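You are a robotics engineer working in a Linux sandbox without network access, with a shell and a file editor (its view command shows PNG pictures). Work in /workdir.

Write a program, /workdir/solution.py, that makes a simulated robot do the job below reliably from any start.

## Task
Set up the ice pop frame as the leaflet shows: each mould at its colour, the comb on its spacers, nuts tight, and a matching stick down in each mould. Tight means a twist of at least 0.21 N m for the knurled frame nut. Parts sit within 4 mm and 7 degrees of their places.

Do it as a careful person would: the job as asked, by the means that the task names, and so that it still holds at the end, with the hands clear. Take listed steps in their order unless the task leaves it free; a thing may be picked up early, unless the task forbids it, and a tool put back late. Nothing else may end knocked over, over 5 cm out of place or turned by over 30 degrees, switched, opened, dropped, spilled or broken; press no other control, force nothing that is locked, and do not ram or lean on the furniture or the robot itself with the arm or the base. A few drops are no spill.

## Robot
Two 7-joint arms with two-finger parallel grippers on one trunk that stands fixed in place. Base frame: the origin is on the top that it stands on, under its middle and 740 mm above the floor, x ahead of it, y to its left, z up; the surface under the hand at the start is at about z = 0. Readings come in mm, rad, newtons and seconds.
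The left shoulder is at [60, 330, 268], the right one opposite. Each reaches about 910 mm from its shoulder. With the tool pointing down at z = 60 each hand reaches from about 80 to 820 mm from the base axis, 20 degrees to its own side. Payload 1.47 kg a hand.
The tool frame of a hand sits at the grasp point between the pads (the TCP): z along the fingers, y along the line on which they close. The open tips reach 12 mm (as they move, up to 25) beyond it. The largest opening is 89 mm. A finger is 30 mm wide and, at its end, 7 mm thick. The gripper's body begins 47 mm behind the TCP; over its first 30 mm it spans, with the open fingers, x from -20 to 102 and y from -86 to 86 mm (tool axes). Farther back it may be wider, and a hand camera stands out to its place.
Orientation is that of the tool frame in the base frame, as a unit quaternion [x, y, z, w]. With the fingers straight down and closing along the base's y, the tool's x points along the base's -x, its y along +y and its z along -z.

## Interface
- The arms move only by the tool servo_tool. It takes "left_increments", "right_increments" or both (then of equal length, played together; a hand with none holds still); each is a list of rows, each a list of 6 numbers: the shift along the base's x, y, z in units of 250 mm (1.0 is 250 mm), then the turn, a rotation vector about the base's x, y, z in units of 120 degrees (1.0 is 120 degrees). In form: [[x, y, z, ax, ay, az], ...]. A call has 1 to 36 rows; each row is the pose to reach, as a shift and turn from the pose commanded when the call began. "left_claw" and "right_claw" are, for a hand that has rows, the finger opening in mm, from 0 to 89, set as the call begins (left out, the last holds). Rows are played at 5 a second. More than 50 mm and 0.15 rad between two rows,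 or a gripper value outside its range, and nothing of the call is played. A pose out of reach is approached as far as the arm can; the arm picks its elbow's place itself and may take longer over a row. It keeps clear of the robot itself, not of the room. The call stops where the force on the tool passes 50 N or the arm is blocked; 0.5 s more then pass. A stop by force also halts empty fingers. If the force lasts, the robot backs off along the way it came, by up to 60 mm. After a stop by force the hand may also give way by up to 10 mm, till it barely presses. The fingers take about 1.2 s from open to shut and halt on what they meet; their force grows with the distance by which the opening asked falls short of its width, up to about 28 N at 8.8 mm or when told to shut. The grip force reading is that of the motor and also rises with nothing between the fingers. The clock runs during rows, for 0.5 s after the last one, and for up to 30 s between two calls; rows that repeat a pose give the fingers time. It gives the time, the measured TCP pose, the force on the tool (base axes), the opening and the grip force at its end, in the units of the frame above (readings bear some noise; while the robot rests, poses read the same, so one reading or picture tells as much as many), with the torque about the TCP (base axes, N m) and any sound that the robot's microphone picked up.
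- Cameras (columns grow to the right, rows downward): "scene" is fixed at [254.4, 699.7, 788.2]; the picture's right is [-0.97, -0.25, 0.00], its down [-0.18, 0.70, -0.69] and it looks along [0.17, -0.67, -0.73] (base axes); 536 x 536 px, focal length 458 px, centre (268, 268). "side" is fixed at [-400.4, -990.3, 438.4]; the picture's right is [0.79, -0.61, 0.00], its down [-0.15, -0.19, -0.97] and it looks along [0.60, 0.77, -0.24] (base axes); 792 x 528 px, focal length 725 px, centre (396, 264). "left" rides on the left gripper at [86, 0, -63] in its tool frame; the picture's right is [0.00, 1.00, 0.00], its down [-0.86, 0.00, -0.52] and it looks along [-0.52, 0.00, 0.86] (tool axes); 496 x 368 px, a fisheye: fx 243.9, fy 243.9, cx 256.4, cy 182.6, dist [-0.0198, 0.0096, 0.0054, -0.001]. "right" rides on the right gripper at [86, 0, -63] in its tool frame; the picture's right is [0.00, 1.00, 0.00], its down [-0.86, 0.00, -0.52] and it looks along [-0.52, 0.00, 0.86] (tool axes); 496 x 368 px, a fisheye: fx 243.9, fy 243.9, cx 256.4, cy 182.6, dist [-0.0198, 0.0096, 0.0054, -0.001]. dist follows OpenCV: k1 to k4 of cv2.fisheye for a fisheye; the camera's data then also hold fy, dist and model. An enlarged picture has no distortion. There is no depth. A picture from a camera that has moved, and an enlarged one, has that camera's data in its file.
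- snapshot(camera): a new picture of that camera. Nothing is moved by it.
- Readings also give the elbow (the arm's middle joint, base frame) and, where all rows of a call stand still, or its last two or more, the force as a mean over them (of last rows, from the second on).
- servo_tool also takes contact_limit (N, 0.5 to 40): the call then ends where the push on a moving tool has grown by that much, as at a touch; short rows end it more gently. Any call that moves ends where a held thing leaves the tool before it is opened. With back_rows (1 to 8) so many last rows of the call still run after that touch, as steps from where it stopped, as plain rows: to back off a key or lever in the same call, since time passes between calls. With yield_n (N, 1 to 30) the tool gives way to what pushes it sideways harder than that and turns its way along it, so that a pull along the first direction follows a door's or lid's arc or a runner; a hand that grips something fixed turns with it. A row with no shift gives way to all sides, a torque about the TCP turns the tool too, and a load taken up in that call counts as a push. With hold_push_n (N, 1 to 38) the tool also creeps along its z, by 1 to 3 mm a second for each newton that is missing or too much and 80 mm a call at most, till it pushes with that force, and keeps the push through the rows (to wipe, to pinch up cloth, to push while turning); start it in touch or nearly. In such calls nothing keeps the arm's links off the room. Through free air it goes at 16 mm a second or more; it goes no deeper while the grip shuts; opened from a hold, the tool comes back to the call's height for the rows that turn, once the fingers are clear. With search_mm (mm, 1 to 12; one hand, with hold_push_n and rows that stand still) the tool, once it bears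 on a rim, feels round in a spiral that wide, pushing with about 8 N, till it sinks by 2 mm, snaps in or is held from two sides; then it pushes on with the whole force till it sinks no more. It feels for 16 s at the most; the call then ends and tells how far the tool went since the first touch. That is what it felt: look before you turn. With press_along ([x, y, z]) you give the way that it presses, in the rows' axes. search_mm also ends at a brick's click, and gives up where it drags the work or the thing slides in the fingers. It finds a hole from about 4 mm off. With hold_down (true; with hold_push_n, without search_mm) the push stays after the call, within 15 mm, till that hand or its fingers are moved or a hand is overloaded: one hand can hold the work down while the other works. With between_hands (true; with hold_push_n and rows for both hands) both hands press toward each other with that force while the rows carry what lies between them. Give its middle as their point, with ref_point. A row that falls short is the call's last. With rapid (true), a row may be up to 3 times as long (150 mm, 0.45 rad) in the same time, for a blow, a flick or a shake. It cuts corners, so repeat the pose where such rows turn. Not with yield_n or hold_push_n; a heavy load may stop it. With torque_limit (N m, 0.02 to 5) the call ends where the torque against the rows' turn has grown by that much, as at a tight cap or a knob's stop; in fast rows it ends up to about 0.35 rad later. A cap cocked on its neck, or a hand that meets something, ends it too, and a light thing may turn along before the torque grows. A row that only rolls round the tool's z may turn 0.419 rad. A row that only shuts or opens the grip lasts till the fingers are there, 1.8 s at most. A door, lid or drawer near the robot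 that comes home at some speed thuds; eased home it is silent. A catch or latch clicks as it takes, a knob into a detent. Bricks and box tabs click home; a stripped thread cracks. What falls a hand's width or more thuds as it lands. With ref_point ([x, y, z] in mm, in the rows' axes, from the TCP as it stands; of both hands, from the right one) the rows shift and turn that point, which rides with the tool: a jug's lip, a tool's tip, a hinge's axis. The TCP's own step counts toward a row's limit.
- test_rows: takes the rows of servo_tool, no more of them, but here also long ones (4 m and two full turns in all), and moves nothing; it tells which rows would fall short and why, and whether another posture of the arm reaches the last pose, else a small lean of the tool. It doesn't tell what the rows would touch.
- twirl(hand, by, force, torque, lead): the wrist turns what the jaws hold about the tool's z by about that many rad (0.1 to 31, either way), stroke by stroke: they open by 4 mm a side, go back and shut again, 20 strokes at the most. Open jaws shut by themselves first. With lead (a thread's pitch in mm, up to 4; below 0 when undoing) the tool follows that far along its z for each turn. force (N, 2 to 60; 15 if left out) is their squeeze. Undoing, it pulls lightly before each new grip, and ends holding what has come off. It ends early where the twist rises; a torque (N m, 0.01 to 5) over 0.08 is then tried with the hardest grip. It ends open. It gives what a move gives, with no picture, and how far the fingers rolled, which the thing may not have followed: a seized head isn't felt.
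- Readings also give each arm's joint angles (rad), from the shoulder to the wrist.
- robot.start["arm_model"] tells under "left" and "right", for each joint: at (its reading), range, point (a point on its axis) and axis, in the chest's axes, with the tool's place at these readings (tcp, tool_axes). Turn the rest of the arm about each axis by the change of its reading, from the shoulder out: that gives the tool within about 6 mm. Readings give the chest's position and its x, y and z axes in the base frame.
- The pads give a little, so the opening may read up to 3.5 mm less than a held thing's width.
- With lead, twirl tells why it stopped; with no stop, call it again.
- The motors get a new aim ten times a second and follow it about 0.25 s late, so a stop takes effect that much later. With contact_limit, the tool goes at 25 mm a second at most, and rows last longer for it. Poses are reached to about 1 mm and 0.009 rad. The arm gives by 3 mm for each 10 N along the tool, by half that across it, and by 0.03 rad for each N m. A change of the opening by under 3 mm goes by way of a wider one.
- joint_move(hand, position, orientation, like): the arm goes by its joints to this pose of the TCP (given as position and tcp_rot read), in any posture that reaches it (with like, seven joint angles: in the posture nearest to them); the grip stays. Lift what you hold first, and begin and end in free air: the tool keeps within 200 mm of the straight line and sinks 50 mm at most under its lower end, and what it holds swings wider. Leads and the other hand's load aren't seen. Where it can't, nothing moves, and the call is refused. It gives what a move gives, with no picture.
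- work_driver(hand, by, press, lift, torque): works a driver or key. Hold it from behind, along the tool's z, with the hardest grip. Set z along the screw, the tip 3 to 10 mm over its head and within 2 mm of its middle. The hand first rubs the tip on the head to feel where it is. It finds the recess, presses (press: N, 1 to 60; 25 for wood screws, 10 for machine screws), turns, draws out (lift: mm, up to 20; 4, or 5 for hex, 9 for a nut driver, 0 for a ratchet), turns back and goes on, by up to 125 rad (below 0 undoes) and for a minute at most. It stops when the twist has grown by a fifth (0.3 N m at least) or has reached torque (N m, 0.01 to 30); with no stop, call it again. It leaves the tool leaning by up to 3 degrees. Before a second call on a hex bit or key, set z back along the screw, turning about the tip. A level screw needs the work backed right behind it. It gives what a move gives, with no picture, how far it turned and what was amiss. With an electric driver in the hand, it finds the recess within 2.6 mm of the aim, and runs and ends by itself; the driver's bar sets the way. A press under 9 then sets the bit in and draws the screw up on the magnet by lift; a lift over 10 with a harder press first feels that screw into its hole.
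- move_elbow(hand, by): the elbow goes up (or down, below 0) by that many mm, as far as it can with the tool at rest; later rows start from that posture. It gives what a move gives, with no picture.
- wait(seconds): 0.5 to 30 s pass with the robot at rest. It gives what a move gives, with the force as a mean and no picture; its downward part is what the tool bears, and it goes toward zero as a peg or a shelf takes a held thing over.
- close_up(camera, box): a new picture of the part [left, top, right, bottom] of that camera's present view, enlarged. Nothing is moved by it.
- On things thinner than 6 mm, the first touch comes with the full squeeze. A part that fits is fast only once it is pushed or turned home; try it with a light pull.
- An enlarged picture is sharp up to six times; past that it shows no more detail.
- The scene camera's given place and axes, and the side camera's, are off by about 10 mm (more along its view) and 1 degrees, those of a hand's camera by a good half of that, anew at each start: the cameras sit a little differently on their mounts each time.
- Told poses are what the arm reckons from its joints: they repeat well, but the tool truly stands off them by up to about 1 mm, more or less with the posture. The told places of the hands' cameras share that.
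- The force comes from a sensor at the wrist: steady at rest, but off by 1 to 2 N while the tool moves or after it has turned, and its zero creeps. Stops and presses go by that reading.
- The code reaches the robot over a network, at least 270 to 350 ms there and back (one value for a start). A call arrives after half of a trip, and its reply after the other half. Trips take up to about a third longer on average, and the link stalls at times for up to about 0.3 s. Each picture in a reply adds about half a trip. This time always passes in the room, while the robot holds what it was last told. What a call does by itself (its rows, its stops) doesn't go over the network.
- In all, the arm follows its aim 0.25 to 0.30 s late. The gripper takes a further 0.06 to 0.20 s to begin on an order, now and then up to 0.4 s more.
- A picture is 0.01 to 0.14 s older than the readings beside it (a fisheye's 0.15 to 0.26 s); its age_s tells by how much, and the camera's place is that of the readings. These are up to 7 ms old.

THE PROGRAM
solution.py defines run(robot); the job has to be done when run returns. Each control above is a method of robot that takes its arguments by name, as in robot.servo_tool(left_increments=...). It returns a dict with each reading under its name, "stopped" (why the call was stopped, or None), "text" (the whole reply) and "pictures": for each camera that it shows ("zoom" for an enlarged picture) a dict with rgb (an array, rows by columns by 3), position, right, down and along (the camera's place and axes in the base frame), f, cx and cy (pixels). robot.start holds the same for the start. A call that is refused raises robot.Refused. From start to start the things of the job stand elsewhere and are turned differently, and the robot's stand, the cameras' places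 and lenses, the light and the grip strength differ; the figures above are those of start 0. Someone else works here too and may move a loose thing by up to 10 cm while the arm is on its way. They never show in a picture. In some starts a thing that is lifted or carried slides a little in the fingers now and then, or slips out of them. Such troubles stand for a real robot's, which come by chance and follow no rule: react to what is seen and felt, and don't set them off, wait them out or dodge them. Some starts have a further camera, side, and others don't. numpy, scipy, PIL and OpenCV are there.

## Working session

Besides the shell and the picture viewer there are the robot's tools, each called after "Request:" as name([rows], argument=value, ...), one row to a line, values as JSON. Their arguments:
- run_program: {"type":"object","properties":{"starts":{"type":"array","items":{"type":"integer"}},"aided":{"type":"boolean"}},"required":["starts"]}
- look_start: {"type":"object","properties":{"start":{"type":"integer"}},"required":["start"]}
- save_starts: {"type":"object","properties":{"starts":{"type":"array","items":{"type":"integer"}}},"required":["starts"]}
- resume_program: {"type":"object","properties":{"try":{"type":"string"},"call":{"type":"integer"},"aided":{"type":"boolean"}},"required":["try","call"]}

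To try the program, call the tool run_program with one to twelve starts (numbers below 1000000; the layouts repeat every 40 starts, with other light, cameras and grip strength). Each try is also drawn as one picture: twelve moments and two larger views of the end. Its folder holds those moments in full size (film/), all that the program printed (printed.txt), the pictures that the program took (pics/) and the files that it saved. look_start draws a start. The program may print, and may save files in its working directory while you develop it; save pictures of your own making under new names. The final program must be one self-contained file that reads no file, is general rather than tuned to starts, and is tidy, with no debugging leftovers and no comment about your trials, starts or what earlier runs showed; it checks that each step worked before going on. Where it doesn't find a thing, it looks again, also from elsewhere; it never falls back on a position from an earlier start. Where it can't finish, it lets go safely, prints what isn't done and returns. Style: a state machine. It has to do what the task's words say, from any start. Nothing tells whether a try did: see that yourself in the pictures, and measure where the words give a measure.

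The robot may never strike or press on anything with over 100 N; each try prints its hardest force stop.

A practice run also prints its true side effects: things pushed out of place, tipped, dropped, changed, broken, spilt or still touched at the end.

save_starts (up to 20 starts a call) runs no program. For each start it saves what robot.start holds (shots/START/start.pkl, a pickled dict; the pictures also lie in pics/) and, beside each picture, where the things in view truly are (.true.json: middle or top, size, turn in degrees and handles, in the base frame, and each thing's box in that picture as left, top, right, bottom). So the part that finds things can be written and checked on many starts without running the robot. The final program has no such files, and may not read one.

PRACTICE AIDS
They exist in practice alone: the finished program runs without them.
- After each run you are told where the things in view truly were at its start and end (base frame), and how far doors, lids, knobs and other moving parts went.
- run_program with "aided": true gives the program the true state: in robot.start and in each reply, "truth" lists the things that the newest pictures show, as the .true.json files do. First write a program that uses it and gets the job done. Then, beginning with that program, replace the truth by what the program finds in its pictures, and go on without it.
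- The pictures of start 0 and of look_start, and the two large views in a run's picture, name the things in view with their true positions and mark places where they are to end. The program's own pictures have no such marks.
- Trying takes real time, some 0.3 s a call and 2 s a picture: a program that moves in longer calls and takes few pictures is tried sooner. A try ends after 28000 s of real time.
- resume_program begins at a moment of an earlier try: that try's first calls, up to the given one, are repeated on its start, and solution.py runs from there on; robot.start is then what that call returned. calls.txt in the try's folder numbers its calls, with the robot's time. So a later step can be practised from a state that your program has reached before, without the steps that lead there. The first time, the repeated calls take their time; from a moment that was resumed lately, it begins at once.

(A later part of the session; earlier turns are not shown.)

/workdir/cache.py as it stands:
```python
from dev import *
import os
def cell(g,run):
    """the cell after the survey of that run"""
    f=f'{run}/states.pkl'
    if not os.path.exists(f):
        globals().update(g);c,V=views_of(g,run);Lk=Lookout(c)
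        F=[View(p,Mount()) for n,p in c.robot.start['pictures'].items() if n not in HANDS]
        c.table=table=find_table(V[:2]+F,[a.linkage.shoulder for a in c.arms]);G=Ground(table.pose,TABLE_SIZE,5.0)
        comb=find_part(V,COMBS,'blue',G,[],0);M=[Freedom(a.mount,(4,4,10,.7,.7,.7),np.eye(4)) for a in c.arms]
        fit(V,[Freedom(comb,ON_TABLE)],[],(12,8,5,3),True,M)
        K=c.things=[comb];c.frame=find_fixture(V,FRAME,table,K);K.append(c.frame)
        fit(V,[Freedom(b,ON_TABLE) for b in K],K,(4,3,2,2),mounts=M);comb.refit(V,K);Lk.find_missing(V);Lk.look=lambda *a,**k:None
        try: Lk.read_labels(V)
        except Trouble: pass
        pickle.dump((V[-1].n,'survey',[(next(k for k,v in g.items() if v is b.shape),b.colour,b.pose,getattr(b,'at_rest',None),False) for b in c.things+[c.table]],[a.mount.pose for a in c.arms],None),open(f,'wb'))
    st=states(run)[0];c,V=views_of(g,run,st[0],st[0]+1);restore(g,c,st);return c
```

```bash
cd /workdir && cat src/j_job.py
```

```text
# ---------------------------------------------------------------- the job

SEATINGS = {MOULDS: (10.0, PLATE_TOP), SPACERS: (PLATE_TOP, STUD_TOP), COMBS: (102.0, STUD_TOP),
            NUTS: (121.5, STUD_TOP), STICKS: (38.0, 114.0)}
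LOOSE = {MOULDS: 8, SPACERS: 5, COMBS: 4, NUTS: 3.5, STICKS: 3}
THREAD_PITCH, THREAD_RUN = 1.25, 7.5
TWIST = 0.36
PATIENCE = 25
AWKWARD = 70


class Seat:
    """A place in the frame for one part. The part's foot enters it at the mouth and ends at the height."""

    def __init__(self, cell, kind, colour, x):
        self.cell, self.kind, self.colour, self.x = cell, kind, colour, x
        self.height, mouth = SEATINGS[kind]
        self.depth = mouth - self.height
        self.run_down, self.tight = 0.0, False

    def __str__(self):
        return f"{self.colour} {self.kind.name} at {self.x:+.0f} mm"

    @property
    def part(self):
        return next((part for part in self.cell.riders if part.seat is self), None)

    @property
    def done(self):
        return self.part is not None and (self.tight or self.kind is not NUTS)

    @property
    def pose(self):
        base = self.cell.frame.pose
        for part in self.cell.riders:
            if part.kind is COMBS and self.kind is STICKS:
                base = part.pose @ shift(-Z * part.seat.height)
        return base @ shift([self.x, 0, self.height])

    def poses(self, step=15):
        step = step if self.kind.is_round else 360 if self.kind is COMBS else 180
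        return [self.pose @ turn(Z * yaw * DEG) for yaw in range(0, 360, step)]

    def goals(self):
        """Poses to let a part go at, each with a cost. A stick may slide the last bit, if the hand needs the room."""
        slides = (0, SLIDE, 2 * SLIDE) if self.kind is STICKS else (0,)
        return [(slide, shift(Z * slide) @ pose) for slide in slides for pose in self.poses()]

    def nearest(self, pose):
        return max(self.poses(1), key=lambda seated: seated[:3, 0] @ pose[:3, 0])

    def holds(self, part):
        """Whether this part sits here. A nut does so anywhere on its thread."""
        if (part.kind, part.colour) != (self.kind, self.colour):
            return False
        off = part.bulk - apply(self.pose, part.kind.middle)
        if self.kind is NUTS:
            off[2] -= np.clip(off[2], -THREAD_RUN, 2)
        askew = turn_between(part.pose, self.nearest(part.pose)) * [1, 1, 0.5]
        return norm(off) < 3.5 and norm(askew) < 6 * DEG

    def take(self, part):
        part.pose = shift(-Z * self.run_down) @ self.nearest(part.pose)
        part.seat, part.at_rest = self, True


def seats_for(cell, labels):
    """All seats, in the leaflet's order."""
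    seats = []
    for kind, colour, count in PARTS:
        places = [x for x, label in zip(SLOTS, labels) if label == colour] or (STUDS if count == 2 else [0.0])
        seats += [Seat(cell, kind, colour, x) for x in places]
    return seats


def next_transfer(cell, parts, seats, shunned):
    """The best move toward filling these seats: straight in, by way of the table, or first of a part in the way."""
    on_frame = [part for part in parts if Space([cell.frame]).gap(part.balls(), floor=False) < 25 < part.bulk[2] - 50]
    pairs = min((list(zip(parts, order)) for order in itertools.permutations(seats)),
                key=lambda pairs: sum(norm(part.middle - seat.pose[:3, 3]) ** 2 - 1e7 * (part.seat is seat)
                                      for part, seat in pairs))
    pairs = [(part, seat) for part, seat in pairs if part in on_frame] or pairs
    planners = [(GripPlanner(cell, part, shunned), seat) for part, seat in pairs]
    direct = cheapest(planner.plan_into(seat) for planner, seat in planners)
    if direct and direct.cost < AWKWARD:
        return direct
    planners = [(planner, seat) for planner, seat in planners if not planner.part.seat]
    aside = cheapest(planner.plan_aside(seat) for planner, seat in planners
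                     if not (direct and planner.part.set_aside))
    if plan := cheapest([direct, aside]) or cheapest(planner.plan_room() for planner, _ in planners):
        return plan
    for part, _ in pairs:
        cell.things.remove(part)
    raise Trouble(f"the {parts[0]} can't be gripped as it seems to lie")


class Job:
    """The state machine. Each state is a method that does one step, checks it, and returns the next state."""

    def __init__(self, robot):
        self.cell = Cell(robot)
        self.lookout = Lookout(self.cell)
        self.shunned = []
        self.transfer = None
        self.most_done = self.tries = 0

    def run(self):
        state = self.survey
        while state:
            try:
                state = state()
            except Trouble as trouble:
                print(f"Trouble in '{state.__name__}': {trouble}")
                self.tries += 1
                state = self.recover if self.tries < PATIENCE else self.give_up

    def survey(self):
        self.cell.seats = seats_for(self.cell, self.lookout.survey())
        return self.choose

    def choose(self):
        """Plans the next transfer for the first step of the leaflet that isn't done."""
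        cell = self.cell
        self.transfer = None
        for seat, part in itertools.product(cell.seats, cell.parts()):
            if not seat.part and not part.seat and seat.holds(part):
                seat.take(part)
        seats = [seat for seat in cell.seats if not seat.done]
        done = len(cell.seats) - len(seats)
        self.tries, self.most_done = (0, done) if done > self.most_done else (self.tries + 1, self.most_done)
        if self.tries >= PATIENCE:
            return self.give_up
        if not seats:
            return self.inspect
        kind, colour = seats[0].kind, seats[0].colour
        seats = [seat for seat in seats if seat.kind is kind and seat.colour == colour]
        parts = [part for part in cell.parts(kind, colour) if not part.seat or part.seat in seats]
        if not parts:
            raise Trouble(f"no {colour} {kind.name} is in sight")
        for part in parts:
            if not part.at_rest and not part.studied:
                self.lookout.study(part)
                return self.choose
        self.transfer = next_transfer(cell, parts, seats, self.shunned)
        return self.approach

    def approach(self):
        """Takes the open hand over the part, and looks whether it is still there."""
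        plan, cell = self.transfer, self.cell
        arm, part, grip, pick = plan.arm, plan.part, plan.grip, plan.pick
        try:
            arm.travel(grip.backed_off(pick), grip.opening, between(grip.backed_off(pick), pick))
        except NoWay:
            self.shunned.append((arm, pick))
            return self.choose
        view = arm.picture_of(part)
        if part.refit([view], cell.things, span=10) < SEEN or self.lookout.doubts([view], part):
            raise Trouble(f"the {part} isn't where it was")
        self.lookout.check_around(view, part.bulk)
        moved = norm((plan.pick - pick)[:3, 3]) > 5 or norm(turn_between(pick, plan.pick)) > 0.12
        if moved or GripPlanner(cell, part, []).tightness(arm, grip, plan.pick) == np.inf:
            return self.choose
        return self.grip

    def grip(self):
        plan = self.transfer
        arm, part, grip = plan.arm, plan.part, plan.grip
        last = [plan.pick @ shift(-Z * back) for back in (7, 3, 0)]
        first = plan.pick @ shift(Z * (8 - grip.standoff))
        arm.play([first] + between(first, last[0]) + last[1:], contact_limit=5)
        if norm((arm.pose - plan.pick)[:3, 3]) > 3:
            raise Trouble(f"the fingers met something on the way to the {part}")
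        if isinstance(grip, (Hook, Press)):
            return self.drag
        if part.seat:
            return self.tighten
        arm.grip_to(0)
        if not -4 < arm.opening - grip.width < 3:
            raise Trouble(f"the {part} isn't between the fingers")
        arm.load, arm.load_in_tool = part, inverse(grip.in_part)
        return self.lift

    def lift(self):
        plan, arm = self.transfer, self.transfer.arm
        if not arm.lift_clear():
            arm.load = None
            raise Trouble(f"the {plan.part} is caught")
        return self.redirect if plan.failures else self.carry

    def redirect(self):
        """After a failure with the part still in hand, finds the frame anew and tries again, or sets the part aside."""
        plan, arm, cell = self.transfer, self.transfer.arm, self.cell
        goal, views = None, []
        if plan.seat and plan.failures < 3:
            self.lookout.look(apply(cell.frame.pose, [[x, 0, PLATE_TOP] for x in SLOTS]), 330, views, [arm], (0, 20))
            self.lookout.follow_frame(views)
            planner = GripPlanner(cell, plan.part, self.shunned)
            goal = planner.best_goal(arm, plan.grip, arm.pose, plan.seat.goals(), plan.seat.depth + HOVER)[1]
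        if goal is None:
            plan.seat, goal = None, GripPlanner(cell, plan.part, self.shunned).place_aside(arm, plan.grip)
        plan.goal = goal
        return self.carry

    def carry(self):
        plan, arm = self.transfer, self.transfer.arm
        above = shift(Z * (plan.depth + HOVER if plan.seat else 30)) @ plan.place
        arm.travel(above, onward=between(above, plan.place))
        return self.aim

    def drag(self):
        plan, arm = self.transfer, self.transfer.arm
        way = between(arm.aim, shift((plan.goal - plan.part.pose)[:3, 3]) @ arm.aim, 5)
        if arm.play([arm.aim] * 3 + way, **plan.grip.guard):
            raise Trouble(f"the {plan.part} caught on something")
        arm.aim = arm.pose
        return self.release

    def aim(self):
        """Finds, from one place, how the part sits in the fingers and where its seat is."""
        plan, arm = self.transfer, self.transfer.arm
        wide = arm.picture_of(plan.part)
        close = arm.picture(plan.part.middle, min(2.6 * plan.part.shape.radius + 25, 130))
        seen = self.lookout.fit_load(arm, [close, wide], roll=0.3 + abs(plan.grip.roll) / 3)
        if plan.seat:
            if not seen:
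                raise Trouble(f"the {plan.part} isn't seen in the fingers")
            if not self.lookout.fit_frame([wide]):
                raise Trouble("the frame isn't where it was")
            plan.goal = shift(Z * plan.early) @ plan.seat.nearest(plan.goal)
        return self.lower

    def lower(self):
        """Lowers the part onto its goal, slowly where it enters the seat and where it comes to rest."""
        plan, arm, depth = self.transfer, self.transfer.arm, self.transfer.depth
        heights = np.r_[np.arange(depth + 4, depth - 6, -2.0), np.arange(depth - 9, 3, -5.0), 1.5]
        heights = [height for height in heights if 1 < height < plan.short + 1] + [-0.5]
        poses = [shift(Z * height) @ plan.place for height in heights]
        arm.play(between(arm.aim, poses[0]) + poses[1:], contact_limit=7)
        return self.feel if plan.seat and plan.short > LOOSE[plan.part.kind] else self.release

    def feel(self):
        """Where the part has stopped short of its seat, presses it lightly, and then feels round for the way in."""
        plan, arm, short = self.transfer, self.transfer.arm, self.transfer.short
        for search in ({}, {"search_mm": 4}, {"search_mm": 7}):
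            arm.play([arm.aim] * 7, hold_push_n=8, press_along=[0, 0, -1], **search)
            arm.aim = arm.pose
            if plan.short < max(short - 3, LOOSE[plan.part.kind]):
                plan.goal = shift(-Z * plan.short) @ plan.part.pose
                return self.lower
        raise Trouble(f"the {plan.part} doesn't go into its seat")

    def tighten(self):
        """Runs a nut down by some turns. It is tight if it takes the full twist at the end of its thread."""
        plan, arm, seat = self.transfer, self.transfer.arm, self.transfer.seat
        reply = self.cell.call("twirl", hand=arm.hand, by=11 * STROKE, lead=THREAD_PITCH, torque=TWIST)
        seat.run_down = min(THREAD_RUN, seat.run_down + THREAD_PITCH * reply["fingers rolled"] / (2 * np.pi))
        seat.tight = "rose to the torque" in (reply["stopped"] or "")
        if seat.tight and seat.run_down < THREAD_RUN - 3:
            print(f"The {seat} binds, and is turned back.")
            turns = seat.run_down / THREAD_PITCH + 1
            seat.run_down, seat.tight = 0.0, False
            self.cell.call("twirl", hand=arm.hand, by=-2 * np.pi * turns, lead=-THREAD_PITCH, torque=2 * TWIST)
        arm.aim = arm.pose
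        plan.goal = shift(-Z * seat.run_down) @ seat.nearest(plan.goal)
        return self.release

    def release(self):
        plan, arm = self.transfer, self.transfer.arm
        arm.load = None
        arm.grip_to(plan.grip.opening)
        if stopped := arm.play(between(arm.aim, plan.grip.backed_off(arm.aim), 20)):
            raise Trouble(stopped)
        return self.check

    def check(self):
        """Looks whether the part stays where it was put."""
        plan, part, things = self.transfer, self.transfer.part, self.cell.things
        part.pose = shift(-Z * plan.early) @ plan.goal
        part.at_rest = part.set_aside = plan.seat is None
        if isinstance(plan.grip, Press) or plan.early:
            self.lookout.study(part)
            return self.choose
        view = plan.arm.picture_of(part)
        if plan.seat:
            self.lookout.fit_frame([view])
        if part.refit([view], things, span=4) < SEEN or (plan.seat and not plan.seat.holds(part)):
            raise Trouble(f"the {part} isn't where it was put")
        if plan.seat:
            plan.seat.take(part)
            fit([view], [part.freedom()], things, (3, 2))
        return self.choose

    def recover(self):
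        """Sets down what is still held, or else frees the hand and looks anew where the trouble was."""
        plan, cell = self.transfer, self.cell
        if not cell.seats:
            return self.survey
        if not plan:
            self.lookout.rescan(cell.frame.middle)
            return self.choose
        arm, part = plan.arm, plan.part
        self.shunned.append((arm, plan.place if arm.load else plan.pick))
        cell.call("wait", seconds=1.5)
        if arm.load and arm.is_gripping and not part.seat:
            plan.failures += 1
            return self.lift
        arm.load = part.seat = self.transfer = None
        cell.things.remove(part)
        arm.back_out()
        self.lookout.rescan(part.bulk)
        return self.choose

    def inspect(self):
        """Looks over the finished frame from both sides, which also leaves the hands clear of it."""
        cell, views = self.cell, []
        for _ in range(3):
            self.lookout.look(apply(cell.frame.pose, [[x, 0, 110] for x in SLOTS]), 290, views, pitches=(0, -20))
        self.lookout.follow_frame(views)
        amiss = [part for part in cell.riders if self.lookout.doubts(views, part)]
        for part in amiss:
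            cell.things.remove(part)
        if amiss:
            raise Trouble(f"the {amiss[0]} isn't in its seat")
        print("The frame is set up.")

    def give_up(self):
        """Lowers what is held until it rests on something, lets go, and tells what is left to do."""
        for arm in self.cell.arms:
            with contextlib.suppress(Trouble):
                if arm.load:
                    arm.play(between(arm.aim, shift(-Z * arm.load.heights.min()) @ arm.aim), contact_limit=4)
            arm.load = None
            with contextlib.suppress(Trouble):
                arm.back_out()
        print("Not done:", ", ".join(str(seat) for seat in self.cell.seats if not seat.done) or "the whole job")


def run(robot):
    Job(robot).run()
```

```bash
cd /workdir && cat src/i_grasp.py
```

```text
# ---------------------------------------------------------------- planning grips

STROKE = 120 * DEG
HOVER, SLIDE = 18.0, 15.0


class Grip:
    """One way to hold a part: the tool's pose in the part's frame, as the fingers close and once they hold it.

    The hand may pitch about the line between its pads, stand aside of that line, or come in with a slight roll.
    """

    def __init__(self, kind, place, width, pitch, depth, play, aside, roll):
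        self.width, self.opening = width, min(width + 2 * play, OPEN)
        self.pitch, self.roll = pitch, roll
        self.is_coaxial = pitch == aside == roll == 0 and place[2, 2] > 0.9
        on_line = place @ pointing_down(0, pitch * DEG)
        reach = [aside, 0, depth - tip_reach(width)]
        self.in_part = self.at_pick = on_line @ shift(reach)
        if roll:
            low_tip = [0, np.sign(roll) * (self.opening / 2 + 3.7), tip_reach(width)]
            self.at_pick = self.in_part @ about(low_tip, X * roll * DEG)
        self.standoff = 28 + min(45, depth - ((kind.shape.corners - place[:3, 3]) @ on_line[:3, 2]).min())
        self.cost = (4 * kind.depths.index(depth) + 2 * (width != kind.widths[0]) + 5 * (self.opening < width + 10)
                     + 6 * (kind is COMBS and pitch != 0) + 8 * (aside != 0) + 0.7 * abs(roll))

    def backed_off(self, pose):
        return pose @ shift(-Z * self.standoff)


class Hook(Grip):
    """The lower corners of two leaning finger tips, set in neighbouring funnels of the comb to draw it to one side."""

    guard = {"contact_limit": 12}

    def __init__(self, x, side, lean, camera_up):
        self.width = self.opening = SLOTS[1] - SLOTS[0] - 7.3
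        self.pitch, self.roll, self.standoff, self.side = camera_up * lean, 0, 35, side
        self.cost = abs(x) / 8 + abs(lean - 22) / 2
        rise = max(1.5, (4.7 - 11 * np.sin(lean * DEG)) / np.cos(lean * DEG))
        self.in_part = self.at_pick = (shift([x, 2.5 * side, COMB_TOP + rise])
                                       @ pointing_down(-side * camera_up * np.pi / 2, self.pitch * DEG)
                                       @ shift([10.5 * camera_up, 0, 4.5 - tip_reach(self.opening)]))

    def cost_along(self, way):
        return 3 * abs(way[0]) if way[1] * self.side > 0.2 else np.inf


class Press(Grip):
    """A corner of one finger tip, pressed on the top of a part to draw it along."""

    guard = {"hold_push_n": 3, "press_along": [0, 0, -1]}

    def __init__(self, part, middle, offset, yaw, pitch, finger, opening, roll):
        self.width = self.opening = opening
        self.pitch, self.roll, self.standoff = pitch, roll, 35
        self.cost, self.offset = 20 + (abs(pitch) + abs(roll)) / 10, offset @ part.pose[:3, :3]
        corner = [11.3 * np.sign(pitch), finger * (opening / 2 + 3.7), 3.7 - tip_reach(opening)]
        self.in_part = self.at_pick = (inverse(part.pose) @ shift(middle + offset + Z * 3.7)
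                                       @ pointing_down(yaw * DEG, pitch * DEG) @ turn(X * -finger * roll * DEG) @ shift(corner))

    def cost_along(self, way):
        """A part that is pressed on its front may tip."""
        return 3 + 3 * unit(self.offset) @ way


def drag_holds(part):
    """The ways to take hold of a part that lies low, to draw it along the table."""
    if part.kind is COMBS:
        return [Hook(*hook) for hook in itertools.product((0, -48, 48), (-1, 1), (22, 16, 12, 32), (1, -1))]
    points = apply(part.pose, part.shape.points)
    top = points[points[:, 2] > points[:, 2].max() - 1]
    offsets = [0.55 * (top[np.argmax(top @ way)] - top.mean(0)) for way in circle(2, 0, steps=6) if top[0, 2] < 60]
    hands = itertools.product(offsets, range(0, 360, 15), (-40, -20, -4, 4, 20, 40), (-1, 1))
    return [Press(part, top.mean(0), *hand, *spread) for hand in hands for spread in ((30, 25), (30, 8), (OPEN, -6))]


@functools.cache
def grips_of(kind):
    places = [(flat(0, 0, yaw * DEG, kind.grip_height), width) for yaw, width in kind.widths.items()]
    length = kind.shape.high[2]
    if length < OPEN:
        places += [(shift(Z * length / 2) @ turn(X * side * np.pi / 2), length) for side in (-1, 1)]
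    holds = list(itertools.product(places, range(-180, 180, 10)))
    variants = [(7, 0, 0), (3.5, 0, 0)]
    if kind is MOULDS:
        variants += [(3.5, 0, side * roll) for side in (-1, 1) for roll in (5, 10)]
        at_foot = [(flat(0, 0, yaw * DEG, 22), width - 10) for yaw, width in kind.widths.items()]
        holds += itertools.product(at_foot, [side * pitch for side in (-1, 1) for pitch in range(80, 160, 10)])
    else:
        variants += [(3.5, side * 9, 0) for side in (-1, 1)]
    return [Grip(kind, *place, pitch, depth, *variant)
            for (place, pitch), depth, variant in itertools.product(holds, kind.depths, variants)]


class Transfer:
    """A plan to take a part by a grip and set it down at a goal, which is its seat or a place on the way."""

    def __init__(self, arm, part, grip, goal, cost):
        self.arm, self.part, self.grip, self.goal, self.cost = arm, part, grip, goal, cost
        self.seat, self.failures = None, 0

    @property
    def pick(self):
        return self.part.pose @ self.grip.at_pick

    @property
    def place(self):
        return self.goal @ inverse(self.arm.load_in_tool)

    @property
    def short(self):
        return self.part.pose[2, 3] - self.goal[2, 3]

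    @property
    def depth(self):
        return self.seat.depth - self.early if self.seat else 0.0

    @property
    def early(self):
        """How far above its seat the part is let go, to slide home by itself."""
        return SLIDE * max(0, round((self.goal - self.seat.pose)[2, 3] / SLIDE)) if self.seat else 0.0


def cheapest(plans):
    return min((plan for plan in plans if plan and plan.cost < np.inf), key=lambda plan: plan.cost, default=None)


def lean_cost(down):
    """A cost for a tool whose z has this downward part."""
    lean = np.arccos(np.clip(down, -1, 1))
    return np.where(lean < 75 * DEG, 5 * lean + 5 * lean ** 2, np.inf)


def lean_costs(kind, pose, goal):
    """For each grip of a kind, what it costs to take a part from this pose and what to set it down at that goal."""
    grips = grips_of(kind)
    return (lean_cost(-np.array([grip.at_pick[:3, 2] for grip in grips]) @ pose[2, :3]) + [grip.cost for grip in grips],
            lean_cost(-np.array([grip.in_part[:3, 2] for grip in grips]) @ goal[2, :3]))


class GripPlanner:
    """Weighs the ways of taking one part and setting it down. Poses at which an arm has failed are shunned."""

    def __init__(self, cell, part, shunned, *left_out):
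        self.cell, self.part, self.shunned = cell, part, shunned
        self.space = cell.space(part, *left_out)
        self.rests = [rest for rest in part.kind.rests if part.kind is not STICKS or tilt_of(rest)]
        self.lift = self.space.way_out(part.balls())[2] if part.kind is STICKS and tilt_of(part.pose) < 1 else 0.0
        self.known = {}

    def tightness(self, arm, grip, pose, rise=0.0):
        """A cost for how little room the arm has at this pose, on its way out, and so far above; endless for none."""
        key = arm.hand, grip.opening, rise, np.int32(np.rint(100 * pose)).tobytes()
            self.known[key] = self.weigh(arm, grip, pose, rise)

    def weigh(self, arm, grip, pose, rise):
        balls = hand_balls(grip.opening)
        stages = [(0, balls), (0, hand_balls(grip.width)), (12, balls), (25, balls)]
        if any(self.space.gap(move_balls(pose @ shift(-Z * back), hand), 5) < 1 for back, hand in stages):
            return np.inf
        gap = np.inf
        for place in [shift(Z * 8) @ pose, grip.backed_off(pose)] + [shift(Z * rise) @ pose] * bool(rise):
            joints = arm.linkage.posture(place)
            gap = -np.inf if joints is None else min(gap, arm.gap(self.space, joints, balls))
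            if gap < 1:
                return np.inf
        hand = move_balls(pose, balls)
        to_trunk = ball_gaps(hand, self.cell.trunk_balls).min()
        to_other = ball_gaps(hand, arm.other.linkage.column()[-1:]).min()
        failures = sum(20 if norm(turn_between(pose, at)) < 0.3 else 6
                       for other, at in self.shunned if arm is other and norm((pose - at)[:3, 3]) < 25)
        return np.square(max(0, 9 - gap) / 2) + max(0, 40 - to_trunk) / 3 + max(0, 110 - to_other) / 12 + failures

    def best_goal(self, arm, grip, pick, goals, rise=0.0, limit=np.inf):
        """The cheapest of these goals (each a cost and a pose) for a part that is held by this grip."""
        lean = lean_cost(-goals[0][1][2, :3] @ grip.in_part[:3, 2])
        options = [(cost + lean + 0.4 * arm.effort(goal @ grip.in_part, pick), goal)
                   for cost, goal in goals if cost + lean < limit]
        best = limit, None
        for cost, goal in sorted(options, key=lambda option: option[0]):
            if cost >= best[0]:
                break
            cost += self.tightness(arm, grip, goal @ grip.in_part, rise)
            best = min(best, (cost, goal), key=lambda option: option[0])
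        return best

    def plan(self, goals, arms=None, rise=0.0):
        """The cheapest transfer to one of these goals, or None."""
        if not goals:
            return None
        grips = grips_of(self.part.kind)
        now, later = lean_costs(self.part.kind, self.part.pose, goals[0][1])
        later += min(cost for cost, _ in goals)
        best, limit = None, np.inf
        for k, arm in itertools.product(np.argsort(now + later), arms or self.cell.arms):
            if now[k] + later[k] >= limit - 1:
                break
            pick = self.part.pose @ grips[k].at_pick
            cost = now[k] + 0.4 * arm.effort(pick)
            if cost + later[k] < limit:
                cost += self.tightness(arm, grips[k], pick, self.lift)
            if cost + later[k] < limit:
                rest, goal = self.best_goal(arm, grips[k], pick, goals, rise, limit - cost)
                if goal is not None:
                    limit = cost + rest
                    best = Transfer(arm, self.part, grips[k], goal, limit)
        return best

    def handiest(self, point):
        """The arm that reaches a point best: the nearer one, unless it is hemmed in."""
        return min(self.cell.arms, key=lambda arm: norm(arm.linkage.shoulder - point)
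                   - 3 * min(self.space.box_gaps(arm.linkage.shoulder[None], slice(None)).min(), 265))

    def free_places(self, arms, toward, rest):
        """Goals on open parts of the table that these arms reach, on the way toward a point."""
        cell, part = self.cell, self.part
        steps = [np.arange(90 - side / 2, side / 2 - 90, 20.0) for side in TABLE_SIZE]
        points = apply(cell.table.pose, [[x, y, 3] for x, y in itertools.product(*steps)])
        room = np.minimum(self.space.box_gaps(points, slice(-1)).min(0),
                          ball_gaps(np.pad(points, ((0, 0), (0, 1))), self.space.balls) - 40)
        costs = np.square(np.maximum(0, 85 - room) / 14) + (norm(points - part.middle) + norm(points - toward)) / 130
        for arm in arms:
            costs += np.square(np.maximum(0, np.abs(norm((points - arm.linkage.shoulder)[:, :2]) - 430) - 170) / 25)
        costs[room < 38] = np.inf
        lowest = apply(rest, part.shape.corners)[:, 2].min()
        lying = shift(-apply(rest, part.shape.middle) * [1, 1, 0] - Z * lowest) @ rest
        goals = []
        while costs.min() < np.inf and len(goals) < 140:
            point = points[costs.argmin()]
            poses = [flat(*point[:2], yaw * DEG) @ lying for yaw in range(0, 360, 30)]
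            goals += [(costs.min(), pose) for pose in poses
                      if self.space.gap(move_balls(pose, shape_balls(part.shape)), floor=False) > 12]
            costs[norm(points - point) < 90] = np.inf
        return goals

    def with_next_step(self, goals, seat):
        """These goals for a lying part, each with the added cost of taking it from there into its seat."""
        grips, lying, ways = grips_of(self.part.kind), goals[0][1], []
        now, later = lean_costs(self.part.kind, lying, seat.pose)
        for k, arm in itertools.product(np.argsort(now + later)[:np.sum(now + later < np.inf)], self.cell.arms):
            if len(ways) < 8 and Space([]).gap(move_balls(lying @ grips[k].at_pick, hand_balls(grips[k].width))) > 1:
                cost = now[k] + self.best_goal(arm, grips[k], arm.pose, seat.goals(), seat.depth + HOVER)[0]
                ways += [(cost, arm, grips[k])] * int(cost < np.inf)
        least = min([cost for cost, _, _ in ways], default=0)
        return [(cost + min([45] + [more - least + self.tightness(arm, grip, goal @ grip.at_pick) for more, arm, grip in ways]),
                 goal) for cost, goal in goals]

    def plan_into(self, seat):
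        plan = self.plan_twirl() if self.part.seat is seat else self.plan(seat.goals(), rise=seat.depth + HOVER)
        if plan:
            plan.seat = seat
        return plan

    def plan_twirl(self):
        """A grip along a nut's axis with room for the wrist's strokes, or None."""
        part, plans = self.part, []
        for arm, grip in itertools.product(self.cell.arms, grips_of(part.kind)):
            pose = part.pose @ grip.in_part
            joints = arm.linkage.posture(pose @ turn(Z * STROKE / 2)) if grip.is_coaxial and not grip.cost else None
            if joints is not None and abs(joints[6]) < 1.5:
                room = [self.tightness(arm, grip, pose @ turn(Z * angle)) for angle in np.linspace(0, STROKE, 5)]
                plans.append(Transfer(arm, part, grip, part.pose, max(room) + joints[6] ** 2 + 0.4 * arm.effort(pose)))
        return cheapest(plans)

    def place_aside(self, arm, grip):
        """An open place on the table for a part that is already held; aslant, if the hand can't lay it flat."""
        for rest in self.rests + [turn(axis * 55 * DEG) for axis in (X, -X, Y, -Y)]:
            goals = self.free_places([arm], self.part.middle, rest)
            if goals and (goal := self.best_goal(arm, grip, arm.pose, goals)[1]) is not None:
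                return goal
        raise NoWay(f"there is no place to set the {self.part} down")

    def plan_aside(self, seat=None):
        """A transfer to an open place on the table, on the way to a seat, in the best rest that can be reached."""
        toward = seat.pose[:3, 3] if seat else self.part.middle
        for rest in self.rests:
            plans = []
            for arm in self.cell.arms:
                goals = self.free_places({arm, self.handiest(toward)}, toward, rest)
                plans.append(self.plan(self.with_next_step(goals, seat) if goals and seat and tilt_of(rest) else goals, [arm]))
            if any(plans):
                return cheapest(plans)
        return None

    def plan_room(self):
        """A transfer that makes room to grip the part: it draws the part out, or takes a neighbour away."""
        plans = (GripPlanner(self.cell, other, self.shunned).plan_aside() for other in self.blockers())
        return cheapest([self.plan_drag(), next(filter(None, plans), None)])

    def blockers(self):
        """The loose parts that have to go before this one can be taken; none if that wouldn't help."""
        cell, part = self.cell, self.part
        near = sorted((other for other in cell.parts() if other is not part and not other.seat),
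                      key=lambda other: Space([other]).gap(part.balls(), 300, floor=False))
        for count in (1, 2, 4, 8):
            if plan := GripPlanner(cell, part, self.shunned, *near[:count]).plan([(0, part.pose)]):
                hand = np.vstack([move_balls(plan.pick @ shift(-Z * back), hand_balls(plan.grip.opening))
                                  for back in (0, 15, 30)])
                return [other for other in near[:count] if Space([other]).gap(hand, floor=False) < 9]
        return []

    def drag_goals(self):
        """Places near the part that it can slide to and where a hand has room to grip it, each with a cost."""
        part, goals = self.part, []
        costs = lean_costs(part.kind, part.pose, part.pose)[0]
        grips = [(cost, grip) for cost, grip in zip(costs - costs.min(), grips_of(part.kind))
                 if cost < 14 and grip.opening < grip.width + 10]
        hands = [(cost - 5, move_balls(part.pose @ grip.at_pick, hand_balls(grip.opening)))
                 for cost, grip in grips[::1 + 2 * (len(grips) // 150)]]
        least = min(0, self.space.gap(part.balls(), floor=False) - 1)
        for way in circle(2, 0, steps=24) @ turn(Z * heading(part.pose[:3, 0]))[:, :3].T:
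            for far in (12, 18, 24, 32, 42, 54, 70, 90, 120, 150, 180):
                gap = self.space.gap(part.balls() + far * way, floor=False)
                if gap < least:
                    break
                room = max(self.space.gap(hand + far * way, floor=False) - cost / 2 for cost, hand in hands)
                if room > 2:
                    goals.append((far / 10 + max(0, 12 - room) + max(0, 12 - gap), shift(far * way[:3]) @ part.pose))
        return sorted(goals, key=lambda goal: goal[0])

    def plan_drag(self):
        """A transfer that draws the part along the table to where it can be gripped, or None."""
        part, goals, best, limit = self.part, self.drag_goals(), None, np.inf
        holds = sorted(drag_holds(part) if goals else [], key=lambda hold: hold.cost)
        for hold, arm in itertools.product(holds, self.cell.arms):
            if hold.cost + goals[0][0] > limit - 4:
                break
            taking = hold.cost + self.tightness(arm, hold, part.pose @ hold.at_pick)
            for cost, goal in itertools.takewhile(lambda option: taking + option[0] < limit - 1, goals[:50]):
                cost += taking + hold.cost_along(unit((goal - part.pose)[:3, 3]) @ part.pose[:3, :3])
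                if cost < limit - 1 and (cost := cost + self.tightness(arm, hold, goal @ hold.in_part)) < limit:
                    best, limit = Transfer(arm, part, hold, goal, cost), cost
        return best
```

```bash
cd /workdir && cat d41.py; cat exp/trace.py exp/drop.py exp/dp.py exp/logtail.py
```

```text
# random dropped parts: how many transfers until seated.  d41.py KIND N RUN...
from cache import *
import time,sys
g=load();globals().update(g)
def one(a):
    run,seed=a;dice=np.random.default_rng([seed,int(run.split('start')[1])])
    c=cell(g,run);seats=c.seats=seats_for(c,labels(run))
    own=[s for s in seats if s.kind.name==sys.argv[1]];target=own[dice.integers(len(own))]
    for s in seats[:seats.index(target)]:
        p=next(p for p in c.parts(s.kind,s.colour) if not p.seat);s.run_down=7.5*(s.kind is NUTS);s.take(p);s.tight=True
    p=next(p for p in c.parts(target.kind,target.colour) if not p.seat);a0=p.bulk;sp=c.space(p)
    while True:
        rests=p.kind.rests[(p.kind in(STICKS,MOULDS)):];rest=rests[dice.integers(len(rests))] if dice.random()<.5 else rests[0]
        xy=(a0+dice.random()*(target.pose[:3,3]-a0))[:2]+dice.normal(size=2)*50
        p.pose=flat(*xy,dice.random()*6.28)@shift(-Z*apply(rest,p.shape.corners)[:,2].min())@rest
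        gap=Space([b for b in c.things+c.trunk if b is not p]).gap(np.c_[apply(p.pose,p.shape.points),0*p.shape.points[:,0]],floor=False)
        if 0<gap<(8 if seed%2 else 99): break
    s='%s %d %s t%.0f gap %.0f x%+d:'%(run[-3:],seed,np.int32(p.bulk[:2]),tilt_of(rest)/DEG,gap,target.x)
    for k in range(5):
        t=time.time()
        try: tr=next_transfer(c,[p],[target],[])
        except Trouble as e:
            from top import top
            c.things.append(p);cv2.imwrite('v/f_%s_%d.png'%(run[-2:],seed),top(g,c,(),p.bulk,450,380)[...,::-1]);return s+' FAIL %.0fs goals %d'%(time.time()-t,len(GripPlanner(c,p,[]).drag_goals()))
        s+=' | %s %s w%d p%d c%.0f e%d %.0fs'%('IN' if tr.seat else type(tr.grip).__name__+('' if tr.part is p else '*'),tr.arm.hand[0],tr.grip.width,tr.grip.pitch,tr.cost,tr.early,time.time()-t)
        tr.part.pose=tr.goal;tr.part.set_aside=True
        if tr.seat: return s
    return s+' LOOP'
from multiprocessing import Pool
with Pool(2) as P:
    for o in P.imap(one,[(r,k) for r in sys.argv[3:] for k in range(int(sys.argv[2]))]): print(o,flush=True)
def _sh(T): return '(%.1f %.1f %.1f|%.1f %.1f %.1f)'%(*T[:3,3],*Rotation.from_matrix(T[:3,:3]).as_euler('xyz',degrees=True))
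def _d(A,B): return '[%.1f %.1f %.1f|%.1f %.1f %.1f]'%(*(B[:3,3]-A[:3,3]),*turn_between(A,B)/DEG)
def _wrap(cls,name,after):
    f=getattr(cls,name)
    @functools.wraps(f)
    def w(s,*a,**k):
        gen=after(s,*a,**k);next(gen);t=time.process_time()
        try: r=f(s,*a,**k)
        except Trouble as e: LOG.note('TROUBLE',name,str(e)[:200]);raise
        try: gen.send((r,time.process_time()-t))
        except StopIteration: pass
        return r
    setattr(cls,name,w)
def _state(name):
    def after(s):
        r,dt=yield
        p=s.transfer;c=s.cell
        pickle.dump((LOG.n,name,[(next(k for k,v in globals().items() if v is b.shape),b.colour,b.pose,getattr(b,'at_rest',None),bool(getattr(b,'seat',None))) for b in c.things+[c.table]],[a.mount.pose for a in c.arms],c.things.index(p.part) if p and p.part in c.things else None),_SF);_SF.flush()
        if name=='survey':
            LOG.note('survey cpu %.0f'%dt,_sh(c.frame.pose),*[_sh(a.mount.pose) for a in c.arms],'missing',len(s.lookout.missing()[0]),[(k.name,cc) for k,cc in s.lookout.missing()[1]],[str(b)+_sh(b.pose) for b in c.parts() if not b.at_rest])
        elif name=='choose' and r==s.approach: LOG.note('== %s %s %s w%d/%d p%d r%d cost %.1f -> %s cpu %.1f'%(p.part,_sh(p.part.pose),p.arm.hand,p.grip.width,p.grip.opening,p.grip.pitch,p.grip.roll,p.cost,p.seat or _sh(p.goal),dt))
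        elif name=='grip': LOG.note('  grip',p.arm.opening,p.arm.reading('wrist_force'))
        elif name in('lower','tighten','feel'): LOG.note(' ',name,_d(p.goal,p.part.pose),p.arm.reading('wrist_force'),p.arm.reading('moment'))
        elif name in('recover','inspect','give_up','finish') or dt>3: LOG.note(' ',name,'cpu %.1f'%dt)
    return after
for _n in 'survey choose approach grip lift carry aim lower feel tighten release check recover inspect finish give_up drag'.split():
    if hasattr(Job,_n): _wrap(Job,_n,_state(_n))
def _refit(s,views,*a,**k):
    p=s.pose;r,dt=yield
    if len(views)<3: LOG.note('    refit',s,_d(p,s.pose),'%.2f'%r)
_wrap(Part,'refit',_refit)
def _fl(s,arm,view,**k):
    p=arm.load.pose;r,dt=yield
    I=inverse(arm.pose);G=shift(Z*arm.load.kind.grip_height);LOG.note('    load',_d(I@p@G,I@arm.load.pose@G),'%.2f %d'%support(view if isinstance(view,list) else [view],arm.load,s.cell.things,.3))
_wrap(Lookout,'fit_load',_fl)
def _ff(s,views,*a,**k):
    p=s.cell.frame.pose;r,dt=yield
    LOG.note('    frame',r,_d(p,s.cell.frame.pose),'%.2f %d'%support(views,s.cell.frame,s.cell.things,.8))
_wrap(Lookout,'fit_frame',_ff)
def run(robot):
    global _SF
    _SF=open('states.pkl','wb')
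    job=Job(Logged(robot))
    try: job.run()
    finally: print('t',LOG.t,'calls',LOG.n)
def _tv(s,*a,**k):
    r,dt=yield
    if dt>2: LOG.note('    travel cpu %.1f'%dt)
_wrap(Arm,'travel',_tv)
def _dt(s,*a,**k):
    r,dt=yield
    LOG.note('    detour',r and len(r),'cpu %.1f'%dt)
_wrap(Arm,'detour',_dt)
import builtins
_np=[0]
def print(*a,**k):
    if 'file' in k: return builtins.print(*a,**k)
    t=' '.join(map(str,a));_np[0]+=1
    if _np[0]<5 or not t.startswith('Trouble'): builtins.print(t[:100])
_DR={'on':False,'rng':None,'n':0}
_carry=Job.carry;_move=Arm.move
@functools.wraps(_carry)
def _c(s):
    if _DR['rng'] is None: _DR['rng']=np.random.default_rng(int(abs(sum(s.cell.robot.start['left_position'])*1000+s.cell.robot.start['pictures']['left']['f']*977)))
    _DR['on']=_DR['rng'].random()<DROPS.get(s.transfer.part.kind.name,0) and s.tries<1
    try: return _carry(s)
    finally: _DR['on']=False
Job.carry=_c
def _m(s,poses,claw=None):
    if not(_DR['on'] and s.load and len(poses)>5): return _move(s,poses,claw)
    _DR['on']=False
    k=int(_DR['rng'].integers(1,len(poses)-3));_move(s,poses[:k])
    LOG.note('DROP',s.load,_sh(s.load.pose))
    load,s.load=s.load,None
    s.play(poses[k:k+3],min(s.opening+4,OPEN));s.load=load
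    s.play([s.aim],0)
    _move(s,poses[k+3:])
Arm.move=_m
DROPS={'stick':.35}


# ======== dev only
import pickle, time, traceback
class Logged:
    def __init__(s, robot):
        s.r, s.start, s.Refused, s.n, s.t = robot, robot.start, robot.Refused, 0, 0
        s.f = open('log.pkl', 'wb'); s.txt = open('notes.txt', 'w'); s.put('start', {}, robot.start); globals()['LOG'] = s
    def put(s, name, k, r):
        if isinstance(r, dict):
            s.t = r.get('t', s.t)
            r = dict(r, pictures={c: {a: b for a, b in p.items() if a != 'rgb'} for c, p in r.get('pictures', {}).items()})
        pickle.dump((s.n, name, k, r), s.f); s.f.flush()
    def note(s, *a): print('%3d %5.0f' % (s.n, s.t), *a, file=s.txt, flush=True)
    def __getattr__(s, name):
        def f(**k):
            s.n += 1
            try: r = getattr(s.r, name)(**k)
            except s.r.Refused as e: s.put(name, k, str(e)); s.note('REFUSED', name, e); raise
            s.put(name, k, r)
            if r.get('stopped'): s.note('stopped', name, r['stopped'][:230])
            return r
        return f
```

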